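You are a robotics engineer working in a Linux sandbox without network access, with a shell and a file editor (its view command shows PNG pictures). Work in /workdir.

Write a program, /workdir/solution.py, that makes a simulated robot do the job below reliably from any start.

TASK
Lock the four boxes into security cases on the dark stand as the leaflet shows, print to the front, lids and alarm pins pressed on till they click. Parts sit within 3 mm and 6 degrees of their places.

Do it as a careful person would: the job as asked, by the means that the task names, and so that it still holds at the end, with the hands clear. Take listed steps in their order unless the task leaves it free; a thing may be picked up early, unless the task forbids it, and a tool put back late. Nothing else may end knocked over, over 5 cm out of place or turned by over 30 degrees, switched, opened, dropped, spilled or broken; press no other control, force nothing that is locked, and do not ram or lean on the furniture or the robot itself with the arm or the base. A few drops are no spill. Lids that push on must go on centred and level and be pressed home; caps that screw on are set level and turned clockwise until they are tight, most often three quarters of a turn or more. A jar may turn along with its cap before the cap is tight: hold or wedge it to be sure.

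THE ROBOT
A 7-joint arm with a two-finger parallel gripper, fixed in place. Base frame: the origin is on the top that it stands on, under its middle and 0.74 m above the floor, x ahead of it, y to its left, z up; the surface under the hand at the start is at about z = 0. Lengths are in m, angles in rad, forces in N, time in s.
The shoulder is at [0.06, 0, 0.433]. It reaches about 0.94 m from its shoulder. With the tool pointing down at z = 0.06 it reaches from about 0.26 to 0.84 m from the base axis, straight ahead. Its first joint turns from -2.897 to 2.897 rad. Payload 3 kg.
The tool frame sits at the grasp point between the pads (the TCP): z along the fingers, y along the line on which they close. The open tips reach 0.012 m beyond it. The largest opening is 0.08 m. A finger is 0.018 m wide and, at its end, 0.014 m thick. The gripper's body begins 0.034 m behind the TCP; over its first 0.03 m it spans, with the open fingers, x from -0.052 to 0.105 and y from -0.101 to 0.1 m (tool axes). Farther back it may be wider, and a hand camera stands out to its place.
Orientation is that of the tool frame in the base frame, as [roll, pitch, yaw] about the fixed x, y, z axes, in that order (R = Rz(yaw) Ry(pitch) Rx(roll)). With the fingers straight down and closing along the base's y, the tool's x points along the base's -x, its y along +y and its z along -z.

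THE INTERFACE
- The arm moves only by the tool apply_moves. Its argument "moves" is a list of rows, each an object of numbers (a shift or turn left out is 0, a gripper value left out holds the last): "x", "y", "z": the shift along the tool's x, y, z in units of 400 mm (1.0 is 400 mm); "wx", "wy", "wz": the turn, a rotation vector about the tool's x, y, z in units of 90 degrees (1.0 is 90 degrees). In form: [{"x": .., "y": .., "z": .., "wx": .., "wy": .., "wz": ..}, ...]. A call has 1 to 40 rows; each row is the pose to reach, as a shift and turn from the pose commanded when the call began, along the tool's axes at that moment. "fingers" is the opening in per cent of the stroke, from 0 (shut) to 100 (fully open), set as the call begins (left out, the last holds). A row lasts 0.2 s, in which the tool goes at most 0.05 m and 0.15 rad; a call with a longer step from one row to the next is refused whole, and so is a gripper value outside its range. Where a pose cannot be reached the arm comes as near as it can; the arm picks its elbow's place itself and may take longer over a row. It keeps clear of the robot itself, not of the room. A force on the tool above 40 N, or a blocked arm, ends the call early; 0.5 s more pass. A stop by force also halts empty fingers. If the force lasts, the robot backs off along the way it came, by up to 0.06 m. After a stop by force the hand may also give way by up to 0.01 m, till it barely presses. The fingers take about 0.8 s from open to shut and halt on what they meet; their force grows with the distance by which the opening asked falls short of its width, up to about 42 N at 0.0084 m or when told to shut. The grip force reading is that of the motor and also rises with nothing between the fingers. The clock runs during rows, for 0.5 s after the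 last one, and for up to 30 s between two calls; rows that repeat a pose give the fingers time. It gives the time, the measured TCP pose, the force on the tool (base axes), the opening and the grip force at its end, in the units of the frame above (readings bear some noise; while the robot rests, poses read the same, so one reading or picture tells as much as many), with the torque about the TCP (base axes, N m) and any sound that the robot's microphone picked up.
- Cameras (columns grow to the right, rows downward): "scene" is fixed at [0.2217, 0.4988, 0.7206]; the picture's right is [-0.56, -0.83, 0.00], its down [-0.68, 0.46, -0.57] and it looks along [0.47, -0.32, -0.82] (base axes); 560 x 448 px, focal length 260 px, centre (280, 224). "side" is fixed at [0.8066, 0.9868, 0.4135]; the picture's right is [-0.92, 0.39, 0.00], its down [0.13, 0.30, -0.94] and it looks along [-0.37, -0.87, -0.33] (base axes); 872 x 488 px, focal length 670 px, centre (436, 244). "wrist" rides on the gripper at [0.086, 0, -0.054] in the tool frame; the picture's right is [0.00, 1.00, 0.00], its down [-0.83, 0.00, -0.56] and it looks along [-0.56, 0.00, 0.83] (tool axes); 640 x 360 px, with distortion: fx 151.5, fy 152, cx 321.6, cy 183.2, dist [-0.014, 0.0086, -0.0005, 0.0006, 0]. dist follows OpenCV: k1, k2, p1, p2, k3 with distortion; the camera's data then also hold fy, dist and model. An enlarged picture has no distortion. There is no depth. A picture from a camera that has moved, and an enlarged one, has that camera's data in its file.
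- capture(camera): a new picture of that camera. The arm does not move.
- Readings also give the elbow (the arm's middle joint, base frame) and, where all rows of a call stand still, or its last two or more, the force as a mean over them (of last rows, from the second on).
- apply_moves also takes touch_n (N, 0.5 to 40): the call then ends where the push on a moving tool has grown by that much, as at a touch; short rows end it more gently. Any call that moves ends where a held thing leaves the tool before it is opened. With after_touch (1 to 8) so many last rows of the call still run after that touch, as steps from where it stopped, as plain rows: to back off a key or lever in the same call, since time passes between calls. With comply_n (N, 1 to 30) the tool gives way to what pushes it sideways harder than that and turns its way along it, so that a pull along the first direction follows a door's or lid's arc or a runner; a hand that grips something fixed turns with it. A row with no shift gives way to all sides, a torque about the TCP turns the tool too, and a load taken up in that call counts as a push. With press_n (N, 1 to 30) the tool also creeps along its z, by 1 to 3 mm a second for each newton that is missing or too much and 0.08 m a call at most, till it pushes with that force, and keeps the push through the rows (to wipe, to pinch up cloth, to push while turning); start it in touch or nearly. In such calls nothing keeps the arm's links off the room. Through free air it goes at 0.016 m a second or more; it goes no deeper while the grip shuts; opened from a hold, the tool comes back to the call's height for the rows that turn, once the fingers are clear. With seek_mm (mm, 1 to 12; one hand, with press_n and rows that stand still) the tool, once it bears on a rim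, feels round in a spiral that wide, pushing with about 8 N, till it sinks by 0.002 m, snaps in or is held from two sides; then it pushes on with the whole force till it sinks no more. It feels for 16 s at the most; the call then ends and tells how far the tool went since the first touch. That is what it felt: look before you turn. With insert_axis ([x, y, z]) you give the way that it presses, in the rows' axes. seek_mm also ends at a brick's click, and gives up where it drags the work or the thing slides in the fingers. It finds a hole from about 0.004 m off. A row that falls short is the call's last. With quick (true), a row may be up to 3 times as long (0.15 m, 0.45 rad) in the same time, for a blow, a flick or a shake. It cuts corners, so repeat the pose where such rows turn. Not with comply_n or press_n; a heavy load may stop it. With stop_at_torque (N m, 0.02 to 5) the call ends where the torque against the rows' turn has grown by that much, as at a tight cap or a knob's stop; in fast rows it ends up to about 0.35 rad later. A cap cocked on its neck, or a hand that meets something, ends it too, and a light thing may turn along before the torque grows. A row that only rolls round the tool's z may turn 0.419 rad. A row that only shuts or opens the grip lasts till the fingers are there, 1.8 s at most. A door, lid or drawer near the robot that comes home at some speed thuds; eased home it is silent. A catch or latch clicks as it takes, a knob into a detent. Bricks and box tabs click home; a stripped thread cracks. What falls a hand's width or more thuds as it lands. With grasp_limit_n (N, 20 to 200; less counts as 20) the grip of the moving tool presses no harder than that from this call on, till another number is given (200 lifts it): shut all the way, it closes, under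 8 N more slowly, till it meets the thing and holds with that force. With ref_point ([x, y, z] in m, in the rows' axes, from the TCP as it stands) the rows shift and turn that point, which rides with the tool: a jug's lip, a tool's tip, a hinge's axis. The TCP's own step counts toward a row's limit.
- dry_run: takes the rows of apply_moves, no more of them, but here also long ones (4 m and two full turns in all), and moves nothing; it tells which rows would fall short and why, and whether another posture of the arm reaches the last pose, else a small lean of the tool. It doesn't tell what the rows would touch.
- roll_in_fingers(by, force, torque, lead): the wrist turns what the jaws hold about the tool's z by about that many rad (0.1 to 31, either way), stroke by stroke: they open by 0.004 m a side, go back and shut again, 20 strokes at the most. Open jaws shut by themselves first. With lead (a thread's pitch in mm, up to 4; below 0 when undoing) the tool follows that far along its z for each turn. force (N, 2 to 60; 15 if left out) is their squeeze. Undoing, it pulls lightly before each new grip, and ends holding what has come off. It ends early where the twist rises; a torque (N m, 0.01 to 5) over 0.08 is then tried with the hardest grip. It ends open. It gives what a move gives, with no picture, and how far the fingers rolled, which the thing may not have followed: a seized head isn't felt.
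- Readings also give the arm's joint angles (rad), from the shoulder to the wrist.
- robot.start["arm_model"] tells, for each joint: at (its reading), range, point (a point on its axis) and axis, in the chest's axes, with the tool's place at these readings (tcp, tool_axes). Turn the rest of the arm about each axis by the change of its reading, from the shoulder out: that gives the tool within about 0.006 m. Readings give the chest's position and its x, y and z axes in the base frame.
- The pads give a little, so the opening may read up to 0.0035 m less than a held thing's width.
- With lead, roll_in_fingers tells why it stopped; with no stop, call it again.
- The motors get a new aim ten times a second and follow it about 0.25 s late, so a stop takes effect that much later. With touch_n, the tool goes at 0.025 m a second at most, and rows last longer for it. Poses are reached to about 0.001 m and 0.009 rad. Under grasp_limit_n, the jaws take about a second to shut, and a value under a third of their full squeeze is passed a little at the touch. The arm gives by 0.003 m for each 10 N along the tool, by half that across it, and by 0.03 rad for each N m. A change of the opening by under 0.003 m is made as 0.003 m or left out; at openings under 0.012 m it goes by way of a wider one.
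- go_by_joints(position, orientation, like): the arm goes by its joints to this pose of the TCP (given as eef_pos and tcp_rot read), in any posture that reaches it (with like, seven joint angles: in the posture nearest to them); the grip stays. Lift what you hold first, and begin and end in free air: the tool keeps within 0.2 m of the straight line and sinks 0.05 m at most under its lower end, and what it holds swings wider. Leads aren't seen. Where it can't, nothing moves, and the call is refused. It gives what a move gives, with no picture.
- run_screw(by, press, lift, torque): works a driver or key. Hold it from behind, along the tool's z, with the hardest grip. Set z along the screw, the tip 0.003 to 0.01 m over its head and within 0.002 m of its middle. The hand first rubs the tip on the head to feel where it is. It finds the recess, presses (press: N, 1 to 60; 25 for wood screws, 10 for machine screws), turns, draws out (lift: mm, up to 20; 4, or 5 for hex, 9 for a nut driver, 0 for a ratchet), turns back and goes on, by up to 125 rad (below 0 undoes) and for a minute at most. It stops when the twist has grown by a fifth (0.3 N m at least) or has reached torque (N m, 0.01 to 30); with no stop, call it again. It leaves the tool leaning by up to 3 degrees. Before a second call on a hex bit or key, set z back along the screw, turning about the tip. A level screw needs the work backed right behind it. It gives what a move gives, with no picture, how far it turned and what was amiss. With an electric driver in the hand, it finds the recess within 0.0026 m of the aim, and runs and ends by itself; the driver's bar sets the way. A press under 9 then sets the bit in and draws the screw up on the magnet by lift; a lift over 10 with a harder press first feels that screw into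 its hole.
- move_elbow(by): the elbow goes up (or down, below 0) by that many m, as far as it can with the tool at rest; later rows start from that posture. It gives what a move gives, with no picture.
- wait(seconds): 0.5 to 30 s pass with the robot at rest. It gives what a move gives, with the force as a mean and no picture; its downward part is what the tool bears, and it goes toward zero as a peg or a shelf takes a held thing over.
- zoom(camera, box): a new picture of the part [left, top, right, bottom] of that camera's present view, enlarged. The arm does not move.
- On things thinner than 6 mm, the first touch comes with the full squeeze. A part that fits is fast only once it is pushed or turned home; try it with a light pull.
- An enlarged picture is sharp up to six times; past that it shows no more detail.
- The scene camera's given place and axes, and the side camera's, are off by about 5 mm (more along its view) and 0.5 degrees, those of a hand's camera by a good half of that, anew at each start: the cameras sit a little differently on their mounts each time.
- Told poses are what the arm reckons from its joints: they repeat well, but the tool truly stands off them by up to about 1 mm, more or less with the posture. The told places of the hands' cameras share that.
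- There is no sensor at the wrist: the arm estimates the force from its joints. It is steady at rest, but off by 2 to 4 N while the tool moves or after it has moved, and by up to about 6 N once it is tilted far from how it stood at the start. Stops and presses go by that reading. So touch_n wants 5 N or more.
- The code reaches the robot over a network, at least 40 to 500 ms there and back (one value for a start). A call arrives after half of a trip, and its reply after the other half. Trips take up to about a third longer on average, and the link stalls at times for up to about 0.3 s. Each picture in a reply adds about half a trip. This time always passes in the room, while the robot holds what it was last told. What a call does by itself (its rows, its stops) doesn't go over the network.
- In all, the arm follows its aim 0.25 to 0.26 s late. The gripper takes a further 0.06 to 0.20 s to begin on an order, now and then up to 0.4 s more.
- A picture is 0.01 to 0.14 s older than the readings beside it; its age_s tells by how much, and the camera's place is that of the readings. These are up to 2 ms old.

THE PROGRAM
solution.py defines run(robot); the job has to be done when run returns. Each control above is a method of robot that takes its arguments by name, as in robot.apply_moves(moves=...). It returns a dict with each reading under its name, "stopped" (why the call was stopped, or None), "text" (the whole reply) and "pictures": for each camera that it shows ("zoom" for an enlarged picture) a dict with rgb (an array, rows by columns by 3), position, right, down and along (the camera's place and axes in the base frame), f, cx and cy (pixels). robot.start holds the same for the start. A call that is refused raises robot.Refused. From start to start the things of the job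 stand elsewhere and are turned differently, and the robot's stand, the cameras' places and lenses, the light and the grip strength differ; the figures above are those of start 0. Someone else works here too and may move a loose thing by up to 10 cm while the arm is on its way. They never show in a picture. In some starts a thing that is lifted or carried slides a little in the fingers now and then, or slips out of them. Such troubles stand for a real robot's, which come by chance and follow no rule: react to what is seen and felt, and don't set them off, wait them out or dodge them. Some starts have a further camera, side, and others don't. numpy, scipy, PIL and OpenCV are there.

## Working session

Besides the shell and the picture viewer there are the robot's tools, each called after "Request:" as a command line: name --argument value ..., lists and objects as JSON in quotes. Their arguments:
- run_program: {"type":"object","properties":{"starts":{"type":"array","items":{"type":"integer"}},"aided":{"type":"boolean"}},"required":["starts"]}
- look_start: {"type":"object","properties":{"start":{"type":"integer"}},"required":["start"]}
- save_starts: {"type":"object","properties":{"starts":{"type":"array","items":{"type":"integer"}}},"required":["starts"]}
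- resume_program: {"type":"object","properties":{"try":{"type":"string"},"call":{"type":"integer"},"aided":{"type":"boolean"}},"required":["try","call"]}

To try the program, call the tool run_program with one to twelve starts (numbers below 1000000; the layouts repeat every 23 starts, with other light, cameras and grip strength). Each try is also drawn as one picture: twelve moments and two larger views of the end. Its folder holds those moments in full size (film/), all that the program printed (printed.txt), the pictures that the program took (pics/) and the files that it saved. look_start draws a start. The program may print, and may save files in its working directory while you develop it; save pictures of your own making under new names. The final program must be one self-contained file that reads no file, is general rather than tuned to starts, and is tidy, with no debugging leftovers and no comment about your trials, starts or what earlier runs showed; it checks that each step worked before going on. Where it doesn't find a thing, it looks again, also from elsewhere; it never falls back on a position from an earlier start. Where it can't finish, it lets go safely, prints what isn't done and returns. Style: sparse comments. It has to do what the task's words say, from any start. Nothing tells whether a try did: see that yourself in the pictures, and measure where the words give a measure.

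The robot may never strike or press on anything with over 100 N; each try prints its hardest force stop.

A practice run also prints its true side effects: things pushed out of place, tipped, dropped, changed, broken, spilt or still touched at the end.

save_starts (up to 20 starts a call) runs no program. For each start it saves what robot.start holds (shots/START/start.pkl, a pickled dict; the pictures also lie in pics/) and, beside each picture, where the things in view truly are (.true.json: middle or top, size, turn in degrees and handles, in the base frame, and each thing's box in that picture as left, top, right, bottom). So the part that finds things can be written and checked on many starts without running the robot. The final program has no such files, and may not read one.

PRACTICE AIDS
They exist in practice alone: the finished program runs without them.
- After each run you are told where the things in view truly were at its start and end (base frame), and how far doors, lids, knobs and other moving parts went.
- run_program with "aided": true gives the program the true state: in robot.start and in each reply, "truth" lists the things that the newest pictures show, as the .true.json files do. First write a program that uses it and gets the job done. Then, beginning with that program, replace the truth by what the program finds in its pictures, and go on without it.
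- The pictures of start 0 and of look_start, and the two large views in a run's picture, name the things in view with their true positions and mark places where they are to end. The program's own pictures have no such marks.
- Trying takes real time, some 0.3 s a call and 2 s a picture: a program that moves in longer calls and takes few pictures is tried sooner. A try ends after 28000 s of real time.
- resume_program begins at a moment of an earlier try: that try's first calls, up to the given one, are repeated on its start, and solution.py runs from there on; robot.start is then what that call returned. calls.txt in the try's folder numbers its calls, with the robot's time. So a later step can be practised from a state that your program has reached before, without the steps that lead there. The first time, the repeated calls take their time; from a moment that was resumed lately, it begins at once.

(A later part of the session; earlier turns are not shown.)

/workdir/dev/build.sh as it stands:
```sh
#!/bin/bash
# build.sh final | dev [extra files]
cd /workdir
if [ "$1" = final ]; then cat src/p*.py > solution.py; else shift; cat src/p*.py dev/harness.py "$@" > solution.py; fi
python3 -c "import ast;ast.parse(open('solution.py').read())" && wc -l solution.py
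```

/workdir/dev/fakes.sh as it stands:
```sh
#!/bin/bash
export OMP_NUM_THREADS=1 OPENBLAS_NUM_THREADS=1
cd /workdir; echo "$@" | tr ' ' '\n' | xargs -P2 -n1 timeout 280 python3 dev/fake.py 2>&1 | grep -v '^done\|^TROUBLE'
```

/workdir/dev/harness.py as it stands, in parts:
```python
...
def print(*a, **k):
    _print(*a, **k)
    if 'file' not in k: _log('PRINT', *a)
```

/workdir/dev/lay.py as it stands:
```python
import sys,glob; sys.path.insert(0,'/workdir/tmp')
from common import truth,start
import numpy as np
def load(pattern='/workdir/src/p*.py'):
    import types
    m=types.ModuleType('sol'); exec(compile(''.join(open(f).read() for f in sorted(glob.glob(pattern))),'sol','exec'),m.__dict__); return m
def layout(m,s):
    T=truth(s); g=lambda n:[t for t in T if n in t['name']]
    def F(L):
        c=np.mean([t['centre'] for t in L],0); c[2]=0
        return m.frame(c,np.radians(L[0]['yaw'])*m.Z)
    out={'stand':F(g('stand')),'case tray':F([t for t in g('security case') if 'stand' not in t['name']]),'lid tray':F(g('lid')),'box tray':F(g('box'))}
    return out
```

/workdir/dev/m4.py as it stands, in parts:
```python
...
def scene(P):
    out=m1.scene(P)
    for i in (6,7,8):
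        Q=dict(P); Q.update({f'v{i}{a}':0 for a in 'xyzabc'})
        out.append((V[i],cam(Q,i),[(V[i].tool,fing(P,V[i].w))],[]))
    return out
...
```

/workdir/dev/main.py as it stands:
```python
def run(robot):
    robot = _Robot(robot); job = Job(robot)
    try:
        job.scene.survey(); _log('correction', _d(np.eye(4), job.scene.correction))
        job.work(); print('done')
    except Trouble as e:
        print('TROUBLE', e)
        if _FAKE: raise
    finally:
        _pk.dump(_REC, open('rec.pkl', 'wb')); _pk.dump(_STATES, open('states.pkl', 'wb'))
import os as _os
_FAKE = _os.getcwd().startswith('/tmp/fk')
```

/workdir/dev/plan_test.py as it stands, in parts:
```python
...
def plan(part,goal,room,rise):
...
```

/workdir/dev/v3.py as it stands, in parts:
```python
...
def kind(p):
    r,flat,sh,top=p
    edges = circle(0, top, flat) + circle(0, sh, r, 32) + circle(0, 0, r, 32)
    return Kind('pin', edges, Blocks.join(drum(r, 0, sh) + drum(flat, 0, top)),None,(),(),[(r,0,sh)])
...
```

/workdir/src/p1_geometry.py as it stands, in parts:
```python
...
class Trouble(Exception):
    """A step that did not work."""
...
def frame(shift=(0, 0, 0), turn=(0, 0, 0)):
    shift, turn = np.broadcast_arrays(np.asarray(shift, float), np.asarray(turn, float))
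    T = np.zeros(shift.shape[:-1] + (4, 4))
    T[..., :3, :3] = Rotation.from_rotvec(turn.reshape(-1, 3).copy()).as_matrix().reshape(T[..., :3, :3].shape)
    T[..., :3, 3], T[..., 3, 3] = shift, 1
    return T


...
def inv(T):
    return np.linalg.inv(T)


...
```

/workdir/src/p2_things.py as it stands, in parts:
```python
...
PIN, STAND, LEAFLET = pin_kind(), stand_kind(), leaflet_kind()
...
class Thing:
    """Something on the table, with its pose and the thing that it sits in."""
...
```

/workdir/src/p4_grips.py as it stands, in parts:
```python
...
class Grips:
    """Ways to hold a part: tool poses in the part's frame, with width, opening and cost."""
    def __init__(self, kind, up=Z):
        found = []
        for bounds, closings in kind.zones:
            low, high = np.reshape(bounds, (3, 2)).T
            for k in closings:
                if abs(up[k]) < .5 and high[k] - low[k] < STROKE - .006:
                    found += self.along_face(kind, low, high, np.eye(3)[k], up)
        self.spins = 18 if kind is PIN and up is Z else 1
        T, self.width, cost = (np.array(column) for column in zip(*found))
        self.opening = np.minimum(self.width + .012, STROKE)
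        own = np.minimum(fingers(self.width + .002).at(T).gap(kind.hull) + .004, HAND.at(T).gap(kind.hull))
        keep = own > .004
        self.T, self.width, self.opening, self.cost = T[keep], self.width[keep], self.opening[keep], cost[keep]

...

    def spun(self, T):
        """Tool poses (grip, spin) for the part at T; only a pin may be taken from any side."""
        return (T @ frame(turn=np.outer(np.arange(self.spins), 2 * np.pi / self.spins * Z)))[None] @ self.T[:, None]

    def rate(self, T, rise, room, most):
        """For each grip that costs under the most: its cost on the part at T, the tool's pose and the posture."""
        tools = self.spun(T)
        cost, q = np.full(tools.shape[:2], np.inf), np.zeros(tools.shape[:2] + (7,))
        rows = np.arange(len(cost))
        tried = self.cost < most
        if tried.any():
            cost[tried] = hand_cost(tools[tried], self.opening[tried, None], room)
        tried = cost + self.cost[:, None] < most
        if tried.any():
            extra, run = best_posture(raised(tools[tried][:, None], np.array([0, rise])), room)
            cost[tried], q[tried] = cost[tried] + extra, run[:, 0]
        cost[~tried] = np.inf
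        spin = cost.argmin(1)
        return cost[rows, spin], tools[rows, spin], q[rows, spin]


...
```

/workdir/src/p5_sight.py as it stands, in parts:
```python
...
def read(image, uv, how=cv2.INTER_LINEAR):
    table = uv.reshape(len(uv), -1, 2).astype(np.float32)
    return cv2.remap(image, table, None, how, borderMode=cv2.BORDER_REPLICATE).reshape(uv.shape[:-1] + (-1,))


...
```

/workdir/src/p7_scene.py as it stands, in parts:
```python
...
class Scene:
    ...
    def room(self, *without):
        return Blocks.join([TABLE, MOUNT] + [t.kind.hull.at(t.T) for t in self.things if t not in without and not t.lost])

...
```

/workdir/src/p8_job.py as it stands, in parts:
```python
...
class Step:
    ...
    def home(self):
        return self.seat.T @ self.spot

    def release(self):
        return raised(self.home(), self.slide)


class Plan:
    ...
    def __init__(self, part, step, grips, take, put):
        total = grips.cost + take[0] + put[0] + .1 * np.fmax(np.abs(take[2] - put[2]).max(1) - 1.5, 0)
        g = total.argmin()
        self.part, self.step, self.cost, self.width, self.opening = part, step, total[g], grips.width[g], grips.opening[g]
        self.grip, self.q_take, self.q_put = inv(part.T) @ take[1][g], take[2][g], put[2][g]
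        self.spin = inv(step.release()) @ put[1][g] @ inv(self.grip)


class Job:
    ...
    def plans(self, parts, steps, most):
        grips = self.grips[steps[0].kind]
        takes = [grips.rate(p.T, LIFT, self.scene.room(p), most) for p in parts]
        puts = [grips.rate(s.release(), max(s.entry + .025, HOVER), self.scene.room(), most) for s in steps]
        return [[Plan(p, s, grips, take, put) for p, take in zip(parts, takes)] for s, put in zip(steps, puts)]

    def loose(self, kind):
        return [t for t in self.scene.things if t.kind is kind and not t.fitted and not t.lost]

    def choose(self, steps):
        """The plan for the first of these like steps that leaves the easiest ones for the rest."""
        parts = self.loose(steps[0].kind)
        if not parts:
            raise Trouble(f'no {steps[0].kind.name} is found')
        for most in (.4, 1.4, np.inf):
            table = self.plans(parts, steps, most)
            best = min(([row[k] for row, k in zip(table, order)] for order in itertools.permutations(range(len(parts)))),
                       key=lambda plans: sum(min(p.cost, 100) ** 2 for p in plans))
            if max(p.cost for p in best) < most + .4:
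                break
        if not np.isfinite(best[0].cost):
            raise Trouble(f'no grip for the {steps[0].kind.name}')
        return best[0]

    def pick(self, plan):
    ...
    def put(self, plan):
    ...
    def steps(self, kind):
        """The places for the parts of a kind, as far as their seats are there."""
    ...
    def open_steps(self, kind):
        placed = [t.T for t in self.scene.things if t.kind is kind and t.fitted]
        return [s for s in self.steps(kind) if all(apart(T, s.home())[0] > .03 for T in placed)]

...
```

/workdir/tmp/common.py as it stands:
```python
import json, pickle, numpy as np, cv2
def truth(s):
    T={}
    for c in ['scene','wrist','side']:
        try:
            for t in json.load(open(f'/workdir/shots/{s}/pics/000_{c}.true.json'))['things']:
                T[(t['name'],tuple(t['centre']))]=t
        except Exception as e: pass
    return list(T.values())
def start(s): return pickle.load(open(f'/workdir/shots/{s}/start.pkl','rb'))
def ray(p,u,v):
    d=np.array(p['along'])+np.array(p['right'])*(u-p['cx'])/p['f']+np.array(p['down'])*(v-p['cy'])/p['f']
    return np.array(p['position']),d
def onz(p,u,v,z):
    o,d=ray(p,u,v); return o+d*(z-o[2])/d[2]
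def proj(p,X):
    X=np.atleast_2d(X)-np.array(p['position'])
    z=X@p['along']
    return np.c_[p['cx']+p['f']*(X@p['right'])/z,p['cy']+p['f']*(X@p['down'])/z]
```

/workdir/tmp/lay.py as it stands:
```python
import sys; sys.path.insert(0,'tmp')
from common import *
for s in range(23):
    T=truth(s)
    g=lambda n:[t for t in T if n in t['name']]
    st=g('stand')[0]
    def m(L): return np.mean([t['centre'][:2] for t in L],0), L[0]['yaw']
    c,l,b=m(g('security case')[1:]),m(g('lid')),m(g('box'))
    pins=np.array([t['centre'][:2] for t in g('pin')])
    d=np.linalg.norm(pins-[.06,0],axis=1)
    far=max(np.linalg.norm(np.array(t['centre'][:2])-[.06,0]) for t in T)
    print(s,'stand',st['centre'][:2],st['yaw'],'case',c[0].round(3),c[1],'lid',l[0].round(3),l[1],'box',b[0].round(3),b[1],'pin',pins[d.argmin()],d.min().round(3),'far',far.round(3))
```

```bash
cd /workdir/dev; cat > st.py <<'EOF'
from lay import *
import pickle,types
def job_from(m,st):
    job=object.__new__(m.Job); sc=job.scene=object.__new__(m.Scene); job.grips={k:m.Grips(k) for k in m.ORDER}
    K={k.name:k for k in [*m.ORDER,m.STAND,m.LEAFLET,*m.TRAYS]}
    sc.things=[m.Thing(K[n],np.array(T)) for n,T,_,_ in st['things']]
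    for t,(_,_,k,f) in zip(sc.things,st['things']): t.seat=None if k is None else sc.things[k]; vars(t).update(f)
    sc.correction,sc.mount=np.array(st['correction']),np.array(st['mount']); sc.stand,sc.leaflet=sc.things[:2]; sc.trays={t.kind.name:t for t in sc.things if t.kind in m.TRAYS}
    return job
EOF
cat > t10.py <<'EOF'
from st import *
import os
np.set_printoptions(suppress=True,precision=3,linewidth=150)
m=load(); f=max((f for f in glob.glob('/tmp/fk*/states.pkl') if 'no grip for the pin' in open(f[:-10]+'log.txt').read()),key=os.path.getmtime)
S=pickle.load(open(f,'rb')); ks=sorted(S); 
st=[S[k] for k in ks if not any(n=='pin' and fl['fitted'] for n,_,_,fl in S[k]['things'])][-1]
job=job_from(m,st); steps=job.open_steps(m.PIN); parts=job.loose(m.PIN)
print([p.T[:3,3] for p in parts],[s.home()[:3,3] for s in steps])
print(np.array([[p.cost for p in row] for row in job.plans(parts,steps,np.inf)]))
G=job.grips[m.PIN]
print(np.c_[G.T[:,:3,2],G.T[:,:3,0],G.cost,np.array([G.rate(p.T,m.LIFT,job.scene.room(p),np.inf)[0] for p in parts]).T,np.array([G.rate(s.release(),.056,job.scene.room(),np.inf)[0] for s in steps]).T][:17])
EOF
python3 t10.py
```

```text
[array([ 0.106, -0.148,  0.037]), array([ 0.071, -0.184,  0.037]), array([ 0.035, -0.219,  0.037]), array([-0.   , -0.255,  0.037])] [array([ 0.326, -0.033,  0.124]), array([ 0.226, -0.109,  0.124]), array([0.265, 0.021, 0.092]), array([ 0.165, -0.054,  0.092])]
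[[0.793 0.585 0.426 0.421]
 [0.906 0.781 0.786 0.78 ]
 [1.554 1.333 1.346 1.246]
 [7.056 5.756 4.627 4.366]]
[[-0.829 -0.    -0.559 -0.559  0.     0.829  0.955  0.842  0.038  0.038  0.034  0.015  0.009  0.28     inf]
 [-0.755 -0.    -0.656 -0.656  0.     0.755  0.731  0.161  0.037  0.042  0.036  0.011  0.013  0.567    inf]
 [-0.669 -0.    -0.743 -0.743  0.     0.669  0.537  0.251  0.042  0.037  0.038  0.005  0.288  1.193    inf]
 [-0.574 -0.    -0.819 -0.819  0.     0.574  0.373  0.56   0.272  0.039  0.041  0.006  0.352  1.262    inf]
 [-0.469 -0.    -0.883 -0.883  0.     0.469  0.239  1.841  0.546  0.252  0.044  0.316  0.651  1.011    inf]
 [-0.358 -0.    -0.934 -0.934  0.     0.358  0.134    inf  1.583  0.478  0.097  0.365  1.516  0.837    inf]
 [-0.242 -0.    -0.97  -0.97   0.     0.242  0.06     inf  1.363  0.921  0.351  0.494  1.311  0.702    inf]
 [-0.122 -0.    -0.993 -0.993  0.     0.122  0.015    inf    inf  0.576  0.521  0.944  1.555  0.732    inf]
 [ 0.     0.    -1.    -1.     0.     0.     0.       inf  1.462  0.561  0.549  1.487  1.545  0.778    inf]
 [ 0.122  0.    -0.993 -0.993  0.    -0.122  0.015    inf  0.667  0.569  0.524  0.963  1.587  0.718    inf]
 [ 0.242  0.    -0.97  -0.97   0.    -0.242  0.06     inf  0.905  1.006  0.447  0.61   1.306  0.67     inf]
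 [ 0.358  0.    -0.934 -0.934  0.    -0.358  0.309  1.517  1.671  0.66   0.091  0.376  1.516  0.808    inf]
 [ 0.469  0.    -0.883 -0.883  0.    -0.469  0.747  2.583  1.463  0.301  0.04   0.326  1.457  1.079  3.343]
 [ 0.574  0.    -0.819 -0.819  0.    -0.574  1.194  1.459  0.478  0.038  0.038  0.044  0.409  1.07     inf]
 [ 0.669  0.    -0.743 -0.743  0.    -0.669  1.645  0.608  0.219  0.053  0.036  0.008  0.331  1.323    inf]
 [ 0.755  0.    -0.656 -0.656  0.    -0.755  2.096    inf    inf  0.17   0.036  0.007  0.048  0.491    inf]
 [ 0.829  0.    -0.559 -0.559  0.    -0.829  2.542    inf    inf    inf    inf  0.007  0.015  0.258    inf]]
```

```bash
cd /workdir; python3 - <<'EOF'
p='src/p4_grips.py'; s=open(p).read()
s=s.replace("        self.spins = 18 if kind is PIN and up is Z else 1\n","        self.round = kind is PIN and up is Z\n")
a=s.index("    def spun(self"); b=s.index("    def rate(")
s=s[:a]+s[b:]
s=s.replace("        tools = self.spun(T)\n","""        spins = 1 if not self.round else 18 if np.isfinite(most) else 40
        tools = (T @ frame(turn=np.outer(np.arange(spins), 2 * np.pi / spins * Z)))[None] @ self.T[:, None]
""")
open(p,'w').write(s)
p='src/p8_job.py'; s=open(p).read()
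s=s.replace("        self.spin = inv(step","        self.tightness = put[0][g] if np.isfinite(self.cost) else -1\n        self.spin = inv(step")
s=s.replace('''        """The plan for the first of these like steps that leaves the easiest ones for the rest."""''','''        """Shares out the parts among these like steps, and gives the plan for the tightest place, which comes first."""''')
s=s.replace('''        if not np.isfinite(best[0].cost):
            raise Trouble(f'no grip for the {steps[0].kind.name}')
        return best[0]
''','''        plan = max(best, key=lambda p: p.tightness)
        if not np.isfinite(plan.cost):
            raise Trouble(f'no grip for the {steps[0].kind.name}')
        return plan
''')
s=s.replace("for order in itertools.permutations(range(len(parts)))),","for order in itertools.permutations(range(len(parts)))),")
open(p,'w').write(s)
EOF
dev/build.sh dev dev/main.py; time dev/fakes.sh 9 13
```

```text
1259 solution.py
   unreachable row [ 0.262 -0.082  0.136]
the arm fell short of its aim
9 TROUBLE still holding robot s 112 cpu 27 swings 11 1.06 0.94 0.09A 0.25A 0.73
13 ok robot s 481 cpu 75 swings 38 0.93 1.10 0.07A 0.23A 0.01 0.01 0.38 0.24 0.38 0.79 0.02 0.03 0.64 0.64 0.70 0.63 0.76 0.88
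real	1m14.933s
user	1m32.208s
sys	0m9.642s
```

Request:
run_program --starts '[1,7,9,13,2,3]'

```text
start 1: the program ran to its end; ended at 543 s after 358 calls; force stops 0; side effects: none; picture: runs/008_start1/film.png
truly, at the start (base frame, m): security case stand middle [0.429, -0.199, 0.013], turned 178.0 degrees; tall security case middle [0.769, -0.29, 0.055], turned 180.0 degrees; face serum box middle [0.198, -0.323, 0.049], turned -178.0 degrees; tall security case middle [0.644, -0.29, 0.055], turned 180.0 degrees; face serum box middle [0.098, -0.327, 0.049], turned -178.0 degrees; wide security case middle [0.769, -0.21, 0.039], turned 180.0 degrees; whitening strips box middle [0.195, -0.243, 0.033], turned -178.0 degrees; wide security case middle [0.644, -0.21, 0.039], turned 180.0 degrees; whitening strips box middle [0.095, -0.247, 0.033], turned -178.0 degrees; short case lid middle [0.48, -0.436, 0.016], turned 179.0 degrees; alarm pin middle [0.068, -0.183, 0.03], turned -178.0 degrees; short case lid middle [0.355, -0.433, 0.016], turned 179.0 degrees; alarm pin middle [0.118, -0.181, 0.03], turned -178.0 degrees; long case lid middle [0.482, -0.356, 0.016], turned 179.0 degrees; alarm pin middle [0.168, -0.179, 0.03], turned -178.0 degrees; long case lid middle [0.357, -0.353, 0.016], turned 179.0 degrees
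truly, at the end (base frame, m): security case stand middle [0.429, -0.199, 0.013], turned 178.0 degrees; tall security case middle [0.486, -0.24, 0.059], turned 178.0 degrees; face serum box middle [0.372, -0.236, 0.057], turned 178.0 degrees; tall security case middle [0.361, -0.236, 0.059], turned 178.0 degrees; face serum box middle [0.498, -0.24, 0.057], turned 178.0 degrees; wide security case middle [0.488, -0.161, 0.043], turned 178.0 degrees; whitening strips box middle [0.375, -0.158, 0.041], turned 177.0 degrees; wide security case middle [0.364, -0.157, 0.043], turned 178.0 degrees; whitening strips box middle [0.498, -0.161, 0.041], turned 178.0 degrees; short case lid middle [0.361, -0.236, 0.114], turned 178.0 degrees; alarm pin middle [0.336, -0.235, 0.117], turned -141.0 degrees; short case lid middle [0.486, -0.24, 0.114], turned 178.0 degrees; alarm pin middle [0.461, -0.239, 0.117], turned -142.0 degrees; long case lid middle [0.488, -0.161, 0.082], turned 178.0 degrees; alarm pin middle [0.447, -0.159, 0.084], turned -62.0 degrees; long case lid middle [0.364, -0.157, 0.082], turned 178.0 degrees
done

start 7: the program ran to its end; ended at 111 s after 60 calls; force stops 0; side effects: none; picture: runs/008_start7/film.png
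truly, at the start (base frame, m): security case stand middle [0.231, 0.478, 0.013], turned -86.0 degrees; tall security case middle [0.293, 0.815, 0.055], turned -95.0 degrees; face serum box middle [0.325, 0.255, 0.049], turned -87.0 degrees; tall security case middle [0.282, 0.691, 0.055], turned -95.0 degrees; face serum box middle [0.33, 0.155, 0.049], turned -87.0 degrees; wide security case middle [0.214, 0.822, 0.039], turned -95.0 degrees; whitening strips box middle [0.245, 0.251, 0.033], turned -87.0 degrees; wide security case middle [0.203, 0.698, 0.039], turned -95.0 degrees; whitening strips box middle [0.25, 0.151, 0.033], turned -87.0 degrees; short case lid middle [0.445, 0.529, 0.016], turned -90.0 degrees; alarm pin middle [0.186, 0.123, 0.03], turned -87.0 degrees; short case lid middle [0.445, 0.404, 0.016], turned -90.0 degrees; alarm pin middle [0.184, 0.173, 0.03], turned -87.0 degrees; long case lid middle [0.365, 0.529, 0.016], turned -90.0 degrees; alarm pin middle [0.181, 0.223, 0.03], turned -87.0 degrees; long case lid middle [0.365, 0.404, 0.016], turned -90.0 degrees
truly, at the end (base frame, m): security case stand middle [0.231, 0.478, 0.013], turned -86.0 degrees; tall security case middle [0.293, 0.815, 0.055], turned -95.0 degrees; face serum box middle [0.325, 0.255, 0.049], turned -87.0 degrees; tall security case middle [0.282, 0.691, 0.055], turned -95.0 degrees; face serum box middle [0.33, 0.155, 0.049], turned -87.0 degrees; wide security case middle [0.199, 0.749, 0.051], turned -90.0 degrees; whitening strips box middle [0.245, 0.251, 0.033], turned -87.0 degrees; wide security case middle [0.195, 0.409, 0.043], turned -87.0 degrees; whitening strips box middle [0.25, 0.151, 0.033], turned -87.0 degrees; short case lid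 middle [0.445, 0.529, 0.016], turned -90.0 degrees; alarm pin middle [0.186, 0.123, 0.03], turned -87.0 degrees; short case lid middle [0.445, 0.404, 0.016], turned -90.0 degrees; alarm pin middle [0.184, 0.173, 0.03], turned -87.0 degrees; long case lid middle [0.365, 0.529, 0.016], turned -90.0 degrees; alarm pin middle [0.181, 0.223, 0.03], turned -87.0 degrees; long case lid middle [0.365, 0.404, 0.016], turned -90.0 degrees
the part slipped out of the fingers
TROUBLE lost

start 9: the program ran to its end; ended at 358 s after 176 calls; force stops 0; side effects: sc box wide0 is still touched; picture: runs/008_start9/film.png
truly, at the start (base frame, m): security case stand middle [0.275, -0.022, 0.013], turned -143.0 degrees; tall security case middle [0.583, 0.155, 0.055], turned -136.0 degrees; face serum box middle [0.191, -0.269, 0.049], turned -135.0 degrees; tall security case middle [0.494, 0.068, 0.055], turned -136.0 degrees; face serum box middle [0.12, -0.339, 0.049], turned -135.0 degrees; wide security case middle [0.528, 0.213, 0.039], turned -136.0 degrees; whitening strips box middle [0.134, -0.212, 0.033], turned -135.0 degrees; wide security case middle [0.438, 0.125, 0.039], turned -136.0 degrees; whitening strips box middle [0.064, -0.283, 0.033], turned -135.0 degrees; short case lid middle [0.488, -0.12, 0.016], turned -136.0 degrees; alarm pin middle [0.0, -0.255, 0.03], turned -135.0 degrees; short case lid middle [0.398, -0.207, 0.016], turned -136.0 degrees; alarm pin middle [0.035, -0.219, 0.03], turned -135.0 degrees; long case lid middle [0.433, -0.062, 0.016], turned -136.0 degrees; alarm pin middle [0.071, -0.184, 0.03], turned -135.0 degrees; long case lid middle [0.343, -0.149, 0.016], turned -136.0 degrees
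truly, at the end (base frame, m): security case stand middle [0.275, -0.022, 0.013], turned -143.0 degrees; tall security case middle [0.347, -0.019, 0.059], turned -143.0 degrees; face serum box middle [0.355, -0.013, 0.057], turned -144.0 degrees; tall security case middle [0.246, -0.094, 0.059], turned -144.0 degrees; face serum box middle [0.254, -0.088, 0.057], turned -143.0 degrees; wide security case middle [0.199, -0.029, 0.043], turned -144.0 degrees; whitening strips box middle [0.305, 0.05, 0.106], turned -143.0 degrees; wide security case middle [0.299, 0.045, 0.043], turned -143.0 degrees; whitening strips box middle [0.208, -0.023, 0.041], turned -145.0 degrees; short case lid middle [0.488, -0.12, 0.016], turned -136.0 degrees; alarm pin middle [0.0, -0.255, 0.03], turned -135.0 degrees; short case lid middle [0.398, -0.207, 0.016], turned -136.0 degrees; alarm pin middle [0.035, -0.219, 0.03], turned -135.0 degrees; long case lid middle [0.493, 0.188, 0.027], turned 134.0 degrees; alarm pin middle [0.071, -0.184, 0.03], turned -135.0 degrees; long case lid middle [0.45, 0.146, 0.027], turned 134.0 degrees
it does not go in
TROUBLE still holding

start 13: the program ran to its end; ended at 104 s after 61 calls; force stops 0; side effects: none; picture: runs/008_start13/film.png
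truly, at the start (base frame, m): security case stand middle [0.45, 0.15, 0.013], turned -134.0 degrees; tall security case middle [0.749, 0.339, 0.055], turned -135.0 degrees; face serum box middle [0.368, -0.092, 0.049], turned -135.0 degrees; tall security case middle [0.66, 0.25, 0.055], turned -135.0 degrees; face serum box middle [0.297, -0.163, 0.049], turned -135.0 degrees; wide security case middle [0.692, 0.395, 0.039], turned -135.0 degrees; whitening strips box middle [0.311, -0.035, 0.033], turned -135.0 degrees; wide security case middle [0.604, 0.307, 0.039], turned -135.0 degrees; whitening strips box middle [0.24, -0.106, 0.033], turned -135.0 degrees; short case lid middle [0.627, 0.024, 0.016], turned -131.0 degrees; alarm pin middle [0.177, -0.078, 0.03], turned -135.0 degrees; short case lid middle [0.545, -0.07, 0.016], turned -131.0 degrees; alarm pin middle [0.212, -0.042, 0.03], turned -135.0 degrees; long case lid middle [0.566, 0.077, 0.016], turned -131.0 degrees; alarm pin middle [0.247, -0.007, 0.03], turned -135.0 degrees; long case lid middle [0.484, -0.018, 0.016], turned -131.0 degrees
truly, at the end (base frame, m): security case stand middle [0.45, 0.15, 0.013], turned -134.0 degrees; tall security case middle [0.749, 0.339, 0.055], turned -135.0 degrees; face serum box middle [0.368, -0.092, 0.049], turned -135.0 degrees; tall security case middle [0.66, 0.25, 0.055], turned -135.0 degrees; face serum box middle [0.297, -0.163, 0.049], turned -135.0 degrees; wide security case middle [0.692, 0.395, 0.039], turned -135.0 degrees; whitening strips box middle [0.311, -0.035, 0.033], turned -135.0 degrees; wide security case middle [0.604, 0.307, 0.039], turned -135.0 degrees; whitening strips box middle [0.24, -0.106, 0.033], turned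 -135.0 degrees; short case lid middle [0.627, 0.024, 0.016], turned -131.0 degrees; alarm pin middle [0.177, -0.078, 0.03], turned -135.0 degrees; short case lid middle [0.545, -0.07, 0.016], turned -131.0 degrees; alarm pin middle [0.212, -0.042, 0.03], turned -135.0 degrees; long case lid middle [0.566, 0.077, 0.016], turned -131.0 degrees; alarm pin middle [0.247, -0.007, 0.03], turned -135.0 degrees; long case lid middle [0.484, -0.018, 0.016], turned -131.0 degrees
no grip for the wide case
no grip for the wide case
no grip for the wide case
no grip for the wide case
no grip for the wide case
no grip for the wide case
done

start 2: the program ran to its end; ended at 407 s after 271 calls; force stops 0; side effects: none; picture: runs/008_start2/film.png
truly, at the start (base frame, m): security case stand middle [0.406, -0.212, 0.013], turned -170.0 degrees; tall security case middle [0.773, -0.277, 0.055], turned -174.0 degrees; face serum box middle [0.195, -0.325, 0.049], turned -180.0 degrees; tall security case middle [0.648, -0.29, 0.055], turned -174.0 degrees; face serum box middle [0.095, -0.325, 0.049], turned -180.0 degrees; wide security case middle [0.764, -0.198, 0.039], turned -174.0 degrees; whitening strips box middle [0.195, -0.245, 0.033], turned -180.0 degrees; wide security case middle [0.64, -0.21, 0.039], turned -174.0 degrees; whitening strips box middle [0.095, -0.245, 0.033], turned -180.0 degrees; short case lid middle [0.472, -0.435, 0.016], turned -180.0 degrees; alarm pin middle [0.07, -0.18, 0.03], turned 180.0 degrees; short case lid middle [0.347, -0.436, 0.016], turned -180.0 degrees; alarm pin middle [0.12, -0.18, 0.03], turned -180.0 degrees; long case lid middle [0.472, -0.355, 0.016], turned -180.0 degrees; alarm pin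 middle [0.17, -0.18, 0.03], turned -180.0 degrees; long case lid middle [0.347, -0.356, 0.016], turned -180.0 degrees
truly, at the end (base frame, m): security case stand middle [0.406, -0.212, 0.013], turned -170.0 degrees; tall security case middle [0.472, -0.241, 0.059], turned -169.0 degrees; face serum box middle [0.483, -0.239, 0.057], turned -169.0 degrees; tall security case middle [0.349, -0.264, 0.059], turned -170.0 degrees; face serum box middle [0.359, -0.262, 0.057], turned -170.0 degrees; wide security case middle [0.457, -0.163, 0.043], turned -170.0 degrees; whitening strips box middle [0.344, -0.181, 0.041], turned -170.0 degrees; wide security case middle [0.335, -0.184, 0.043], turned -169.0 degrees; whitening strips box middle [0.466, -0.161, 0.041], turned -169.0 degrees; short case lid middle [0.472, -0.435, 0.016], turned -180.0 degrees; alarm pin middle [0.07, -0.18, 0.03], turned -180.0 degrees; short case lid middle [0.347, -0.436, 0.016], turned -180.0 degrees; alarm pin middle [0.12, -0.18, 0.03], turned -180.0 degrees; long case lid middle [0.335, -0.184, 0.082], turned -169.0 degrees; alarm pin middle [0.17, -0.18, 0.03], turned -180.0 degrees; long case lid middle [0.457, -0.163, 0.082], turned -170.0 degrees
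the part slipped out of the fingers
the part slipped out of the fingers
the fingers met something at the tall lid
the fingers met something at the tall lid
TROUBLE lost

start 3: the program ran to its end; ended at 185 s after 107 calls; force stops 0; side effects: none; picture: runs/008_start3/film.png
truly, at the start (base frame, m): security case stand middle [0.493, 0.169, 0.013], turned -133.0 degrees; tall security case middle [0.778, 0.385, 0.055], turned -128.0 degrees; face serum box middle [0.412, -0.054, 0.049], turned -133.0 degrees; tall security case middle [0.702, 0.285, 0.055], turned -128.0 degrees; face serum box middle [0.344, -0.127, 0.049], turned -133.0 degrees; wide security case middle [0.714, 0.433, 0.039], turned -128.0 degrees; whitening strips box middle [0.354, 0.0, 0.033], turned -133.0 degrees; wide security case middle [0.638, 0.334, 0.039], turned -128.0 degrees; whitening strips box middle [0.286, -0.073, 0.033], turned -133.0 degrees; short case lid middle [0.689, 0.059, 0.016], turned -135.0 degrees; alarm pin middle [0.221, -0.047, 0.03], turned -133.0 degrees; short case lid middle [0.6, -0.029, 0.016], turned -135.0 degrees; alarm pin middle [0.255, -0.01, 0.03], turned -133.0 degrees; long case lid middle [0.632, 0.116, 0.016], turned -135.0 degrees; alarm pin middle [0.289, 0.026, 0.03], turned -133.0 degrees; long case lid middle [0.544, 0.027, 0.016], turned -135.0 degrees
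truly, at the end (base frame, m): security case stand middle [0.493, 0.169, 0.013], turned -133.0 degrees; tall security case middle [0.778, 0.385, 0.055], turned -128.0 degrees; face serum box middle [0.412, -0.054, 0.049], turned -133.0 degrees; tall security case middle [0.702, 0.286, 0.055], turned -128.0 degrees; face serum box middle [0.344, -0.127, 0.049], turned -133.0 degrees; wide security case middle [0.505, 0.239, 0.043], turned -133.0 degrees; whitening strips box middle [0.354, 0.0, 0.033], turned -133.0 degrees; wide security case middle [0.419, 0.148, 0.049], turned -133.0 degrees; whitening strips box middle [0.286, -0.073, 0.033], turned -133.0 degrees; short case lid middle [0.689, 0.059, 0.016], turned -135.0 degrees; alarm pin middle [0.221, -0.047, 0.03], turned -133.0 degrees; short case lid middle [0.6, -0.029, 0.016], turned -135.0 degrees; alarm pin middle [0.255, -0.01, 0.03], turned -133.0 degrees; long case lid middle [0.686, 0.368, 0.027], turned 153.0 degrees; alarm pin middle [0.289, 0.026, 0.03], turned -133.0 degrees; long case lid middle [0.544, 0.027, 0.016], turned -135.0 degrees
the part slipped out of the fingers
the wide case is not where it was
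the wide case is not where it was
the part slipped out of the fingers
TROUBLE lost
```

```bash
cd /workdir; awk '/^pick tall lid/{c++} c==1' runs/008_start1/log.txt | cut -c1-130 | sed -n '8,30p'; echo ...; awk '/^pick pin/{c++} c==1' runs/008_start1/log.txt | cut -c1-130 | head -36; for s in 7 2 3; do echo "--- $s"; grep -B6 -A1 'EXTRA.*held' runs/008_start$s/log.txt | grep -v 'see\[' | cut -c1-110; done
```

```text
  #216 t347 n1 z24.9 o0  [ 0.3 -0.   0.   1.5  3.9 -0.8] F [ 1.  1. -2.] w71.6
put 
  #217 t349 n4 z72.9   [ 0.   0.1 -0.2 -0.5  1.   0.2] F [-1.  1. -1.] w71.6
  #218 t351 swing [ 362. -238.  165.] [-0.7  0.2  0.   2.8 -0.   0.2  0.9] dq 0.04 w71.6
  see[47] tall lid 0.73 [ 1.2 -0.5 -0.6 -0.6 -5.1 -1.1] f376 [ 372.3 -237.1  151.7] 178.4
  see[47] stand 0.77 [ -0.6  -0.7  -0.3   0.3  -0.5 -10.5] f376 [ 429.5 -199.    -1. ] 177.8
  see[47] tall case 0.80 [-0.  -0.   0.   0.7  0.4 10.2] f376 [ 372.9 -237.     7. ] 178.4
  #220 t354 n3 z133.4   [-0.1  0.1  0.2 -4.6  0.1 -0.4] F [-1.  0.  0.] w71.6
  #221 t355 n5 z125.4   [-0.   0.5 -0.1 -4.6  0.1 -0.4] F [-1.  0.  0.] w71.6 8
  #222 t356 n1 z125.4   [-0.   0.5  0.  -4.6  0.1 -0.4] F [-1.  0.  0.] w71.6
  #223 t357 n1 z123.9   [ 0.1  0.4  0.3 -4.6  0.1 -0.4] F [-1. -0. -1.] w71.6
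  #224 t358 n1 z122.4   [ 0.2  0.4  1.6 -2.6  2.1 -0.4] F [-2.  1.  4.] w71.6
  #225 t359 n1 z120.9   [ 0.4  0.3  2.7 -2.6  0.1 -0.4] F [-3.  1.  8.] w71.6
  #226 t360 n1 z119.4   [ 0.6  0.1  3.9 -4.6 -0.9 -0.4] F [-4.  1. 11.] w71.6
  #227 EXTRA None ['heard: snap']
  #227 t361 n1 z117.9   [ 0.6  0.2  4.8 -0.5  4.  -0.4] F [-4.  3. 13.] w71.6
  #228 t362 n1 z116.4   [ 0.6  0.1  6.3 -0.5  4.  -0.4] F [-5.  3. 18.] w71.6
  #229 t362 n1 z114.9   [ 0.6 -0.1  7.7 -0.5  4.  -0.4] F [-6.  3. 21.] w71.6
  #230 t363 n1 z113.4   [ 0.7 -0.4  9.3 -2.5  4.1 -0.4] F [-6.  5. 26.] w71.6
  #231 t364 n1 z122.4   [ 0.1  0.4  0.4 -4.6  2.1 -0.4] F [0. 0. 1.] w71.6
  #232 t365 n1 z122.4 o80  [ 0.1  0.2  0.3 -4.6  2.1 -0.4] F [ 0. -0.  0.] w79.9
  #233 t367 n3 z162.4   [-0.5 -0.  -0.2 -4.6  2.1 -0.4] F [ 0. -0. -0.] w79.9
  see[48] tall lid 0.80 [-1.4  0.4  0.1 -6.7  2.2  2.4] f602 [ 373.9 -237.1  109.1] 178.5
...
pick pin cost 0.49 tcp [-0. -0. 17.] x [ 0.83 -0.3   0.47]
  #258 t404 swing [ 217. -178.  169.] [-0.6  0.  -0.1  2.9 -0.3  0.7 -0.2] dq 0.0 w79.9
  #259 t405 n4 z113.7 o31  [ 0.4  0.1  0.4 -1.2  0.7  1.1] F [1. 0. 1.] w31.1
  see[52] pin 0.80 [ 0.   0.2 -0.1  0.   0.1 -0. ] f602 [ 217.6 -178.2   36.8] -177.8
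  #261 t407 n3 z73.6 o31  [ 0.3  0.3  0.1 -1.2  0.8  1.1] F [-1.  0.  1.] w31.1
  #262 t408 n5 z53.6   [ 0.3  0.2  0.3 -1.2  0.8  1.1] F [ 1. -1.  1.] w31.1 9
  #263 t410 n1 z53.6 o0  [ 0.2  0.2  0.3 -1.2  0.8  1.1] F [ 1. -1.  1.] w17.3
put 
  #264 t411 n4 z116.6   [-0.  -0.   0.6 -1.2  0.8  1.1] F [1. 2. 1.] w17.3
  #265 t414 swing [ 323. -158.  176.] [ 0.4  0.1 -0.8  2.8 -0.7  0.6 -0.5] dq 0.04 w17.3
  see[53] pin 0.61 [-1.3 -0.2  1.4  0.5 19.2  0.3] f512 [ 323.5 -158.2  157.2] -121.3
  see[53] stand 0.74 [ -1.7  -1.4  -0.7  -0.6   0.2 -11.7] f512 [ 430.1 -198.7   -1.5] 178.1
  see[53] wide lid 0.64 [  0.9   0.5  -0.2  -0.2   0.2 -10.8] f512 [ 376.  -157.8   76.7] 177.6
  #267 t416 n3 z145.3   [ 0.1  0.1  0.  -1.3  1.9  0.2] F [1. 1. 0.] w17.3
  #268 t418 n5 z137.3   [-0.1  0.5  0.  -1.3  1.9  0.2] F [1. 0. 1.] w17.3 8
  #269 t420 n8 z115.8   [ 0.4  0.1  1.  -2.5  3.5  0.2] F [-1.  2.  6.] w17.3
  #270 t421 n2 z112.8   [ 0.3  0.3  1.5 -2.5  3.5  0.2] F [0. 2. 5.] w17.3
  #271 t422 n1 z111.3   [ 0.4  0.3  1.1 -2.5  3.5  0.2] F [-0.  1.  6.] w17.3
  #272 t423 n1 z109.8   [ 0.5  0.3  1.8 -2.5  3.5  0.2] F [0. 2. 5.] w17.3
  #273 EXTRA None ['heard: snap']
  #273 t424 n1 z108.3   [ 0.5 -0.1  1.3 -2.5  3.5  0.2] F [1. 2. 6.] w17.3
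  #274 t425 n1 z106.8   [ 0.3  0.1  1.8 -2.5  3.5  0.2] F [1. 1. 7.] w17.3
  #275 t426 n1 z105.3   [ 0.4  0.1  3.  -1.1  4.5 -0.7] F [-0.  1. 12.] w17.3
  #276 t426 n1 z103.8   [ 0.4  0.1  4.4 -2.4  6.1 -1.7] F [-1.  1. 16.] w17.3
  #277 t427 n1 z102.3   [ 0.7  0.1  5.9 -1.1  4.6 -1.7] F [-1.  0. 20.] w17.3
  #278 t428 n1 z100.8   [ 1.2  0.3  6.3 -2.5  4.8 -3.2] F [-2.  0. 23.] w17.3
  #279 t429 n1 z109.8   [ 0.6 -0.  -0.6 -1.4  0.5  0.7] F [ 1. -0. -2.] w17.3
  #280 t430 n1 z109.8 o31  [ 0.7  0.1  0.6 -1.4  0.5 -1.3] F [ 1.  0. -1.] w30.5
  #281 t432 n3 z149.8   [-0.1  0.4  0.  -1.4  0.5  0.7] F [ 3. -1. -0.] w30.5
  see[54] pin 0.79 [ 0.7  0.9 -0.2 -0.1  2.4 -0. ] f602 [ 323.5 -156.5   91. ] 177.6
== advance after call 282
--- 7
  #37 t82 n4 z96.3 o46  [-0.5  0.1  0.2 -2.4 -0.6 -1.3] F [ 0. -0.  1.] w46.5
  #38 t84 n5 z76.3   [-0.4 -0.3 -0.7 -2.4 -0.6  0.7] F [ 0. -1.  1.] w46.5 9
  #39 t85 n1 z76.3 o0  [-0.1 -0.3  0.2 -2.5 -1.6  0.5] F [ 0. -1.  2.] w33.5
put 
  #40 t87 n4 z124.3   [-0.5  0.1 -0.1 -3.4 -0.5 -1.3] F [-1.  0. -1.] w33.5
  #41 EXTRA the held thing left the tool; the commanded pose is now the measured one []
  #41 t89 swing [200. 708. 124.] [ 1.1  0.5  0.2  2.4 -0.   0.  -0.3] dq 0.76 w0.0
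--- 2
  #27 t61 swing [ 773. -195.  131.] [-0.3  1.   0.   1.3 -0.1  0.8 -0.3] dq 0.03 w46.5
  #29 t62 n3 z94.4 o46  [ 0.  -0.2  0.2 -1.9  0.4 -0.3] F [-2. -2.  2.] w46.5
  #30 t64 n5 z74.4   [-0.6 -0.2 -0.4 -1.9  0.4 -0.3] F [ 1. -2. -0.] w46.5 9
  #31 t66 n1 z74.4 o0  [ 0.  -0.4 -0.  -1.9  0.4 -0.3] F [ 0. -2. -0.] w33.5
put 
  #32 EXTRA stopped in row 4: the held thing left the tool; the commanded pose is now the measured one ['stopp
  #32 t67 n4 z122.4  FAIL [ 0.2 -0.1  0.3 -1.9  0.4 -0.3] F [ 0. -2. -0.] w6.6
--
  #115 t194 swing [  94. -326.  135.] [-1.4  0.2 -0.1  2.8  0.1  0.4  0. ] dq 0.01 w51.7
  #117 t195 n2 z113.4 o53  [ 0.   0.3  0.1  4.  -4.3 -3.6] F [-2. -1.  1.] w51.7
  #118 t196 n5 z93.4   [-0.5  0.   0.7  4.  -3.3 -5.3] F [-0. -2.  0.] w51.7 9
  #119 t198 n1 z93.4 o0  [-0.4 -0.2 -0.3  2.  -3.3  3.7] F [-1. -2.  0.] w40.5
put 
  #120 EXTRA stopped in row 4: the held thing left the tool; the commanded pose is now the measured one ['stop
  #120 t200 n7 z216.4  FAIL [ -0.2   0.4 -50.5  -3.   -3.4   1.7] F [ 2. -4. -3.] w0.0
--- 3
  #24 t57 swing [665. 367. 146.] [ 0.7  1.1 -0.2  1.   0.   1.4 -0.4] dq 0.03 w80.0
  #26 t58 n4 z95.9 o46  [ 0.   0.4 -0.1 -2.8  2.7  2.3] F [ 1.  2. -0.] w46.1
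  #27 t60 n5 z75.9   [ 0.   0.5 -0.5 -2.8  2.7  2.3] F [ 0.  1. -0.] w46.1 9
  #28 t61 n1 z75.9 o0  [ 0.   0.6 -0.4 -2.8  2.7  2.3] F [ 0.  2. -0.] w33.6
put 
  #29 EXTRA stopped in row 4: the held thing left the tool; the commanded pose is now the measured one ['stopp
  #29 t63 n4 z138.9  FAIL [ 0.5  0.3  0.3 -2.8  2.7  2.3] F [0. 2. 2.] w0.0
--
  #87 t159 n4 z46.0 o46  [-0.3  0.2 -0.   0.1  0.   2.1] F [ 2. -1. -1.] w46.4
  #88 t160 n4 z26.0   [ 0.4  0.2 -0.3  0.1  0.   2.1] F [1. 1. 0.] w46.4 9
  #89 t161 n1 z26.0 o0  [ 0.4  0.2 -0.3  1.5 -1.4  2.1] F [1. 1. 0.] w33.6
put 
  #90 t164 n7 z149.0   [ 0.   0.6 -0.3  0.1  0.   2.1] F [ 1.  3. -1.] w33.6
  #91 EXTRA the held thing left the tool; the commanded pose is now the measured one ['heard: thud']
  #91 t166 swing [694. 372. 148.] [ 0.5  1.   0.1  1.3 -0.1  0.9  1.3] dq 0.16 w0.0
```

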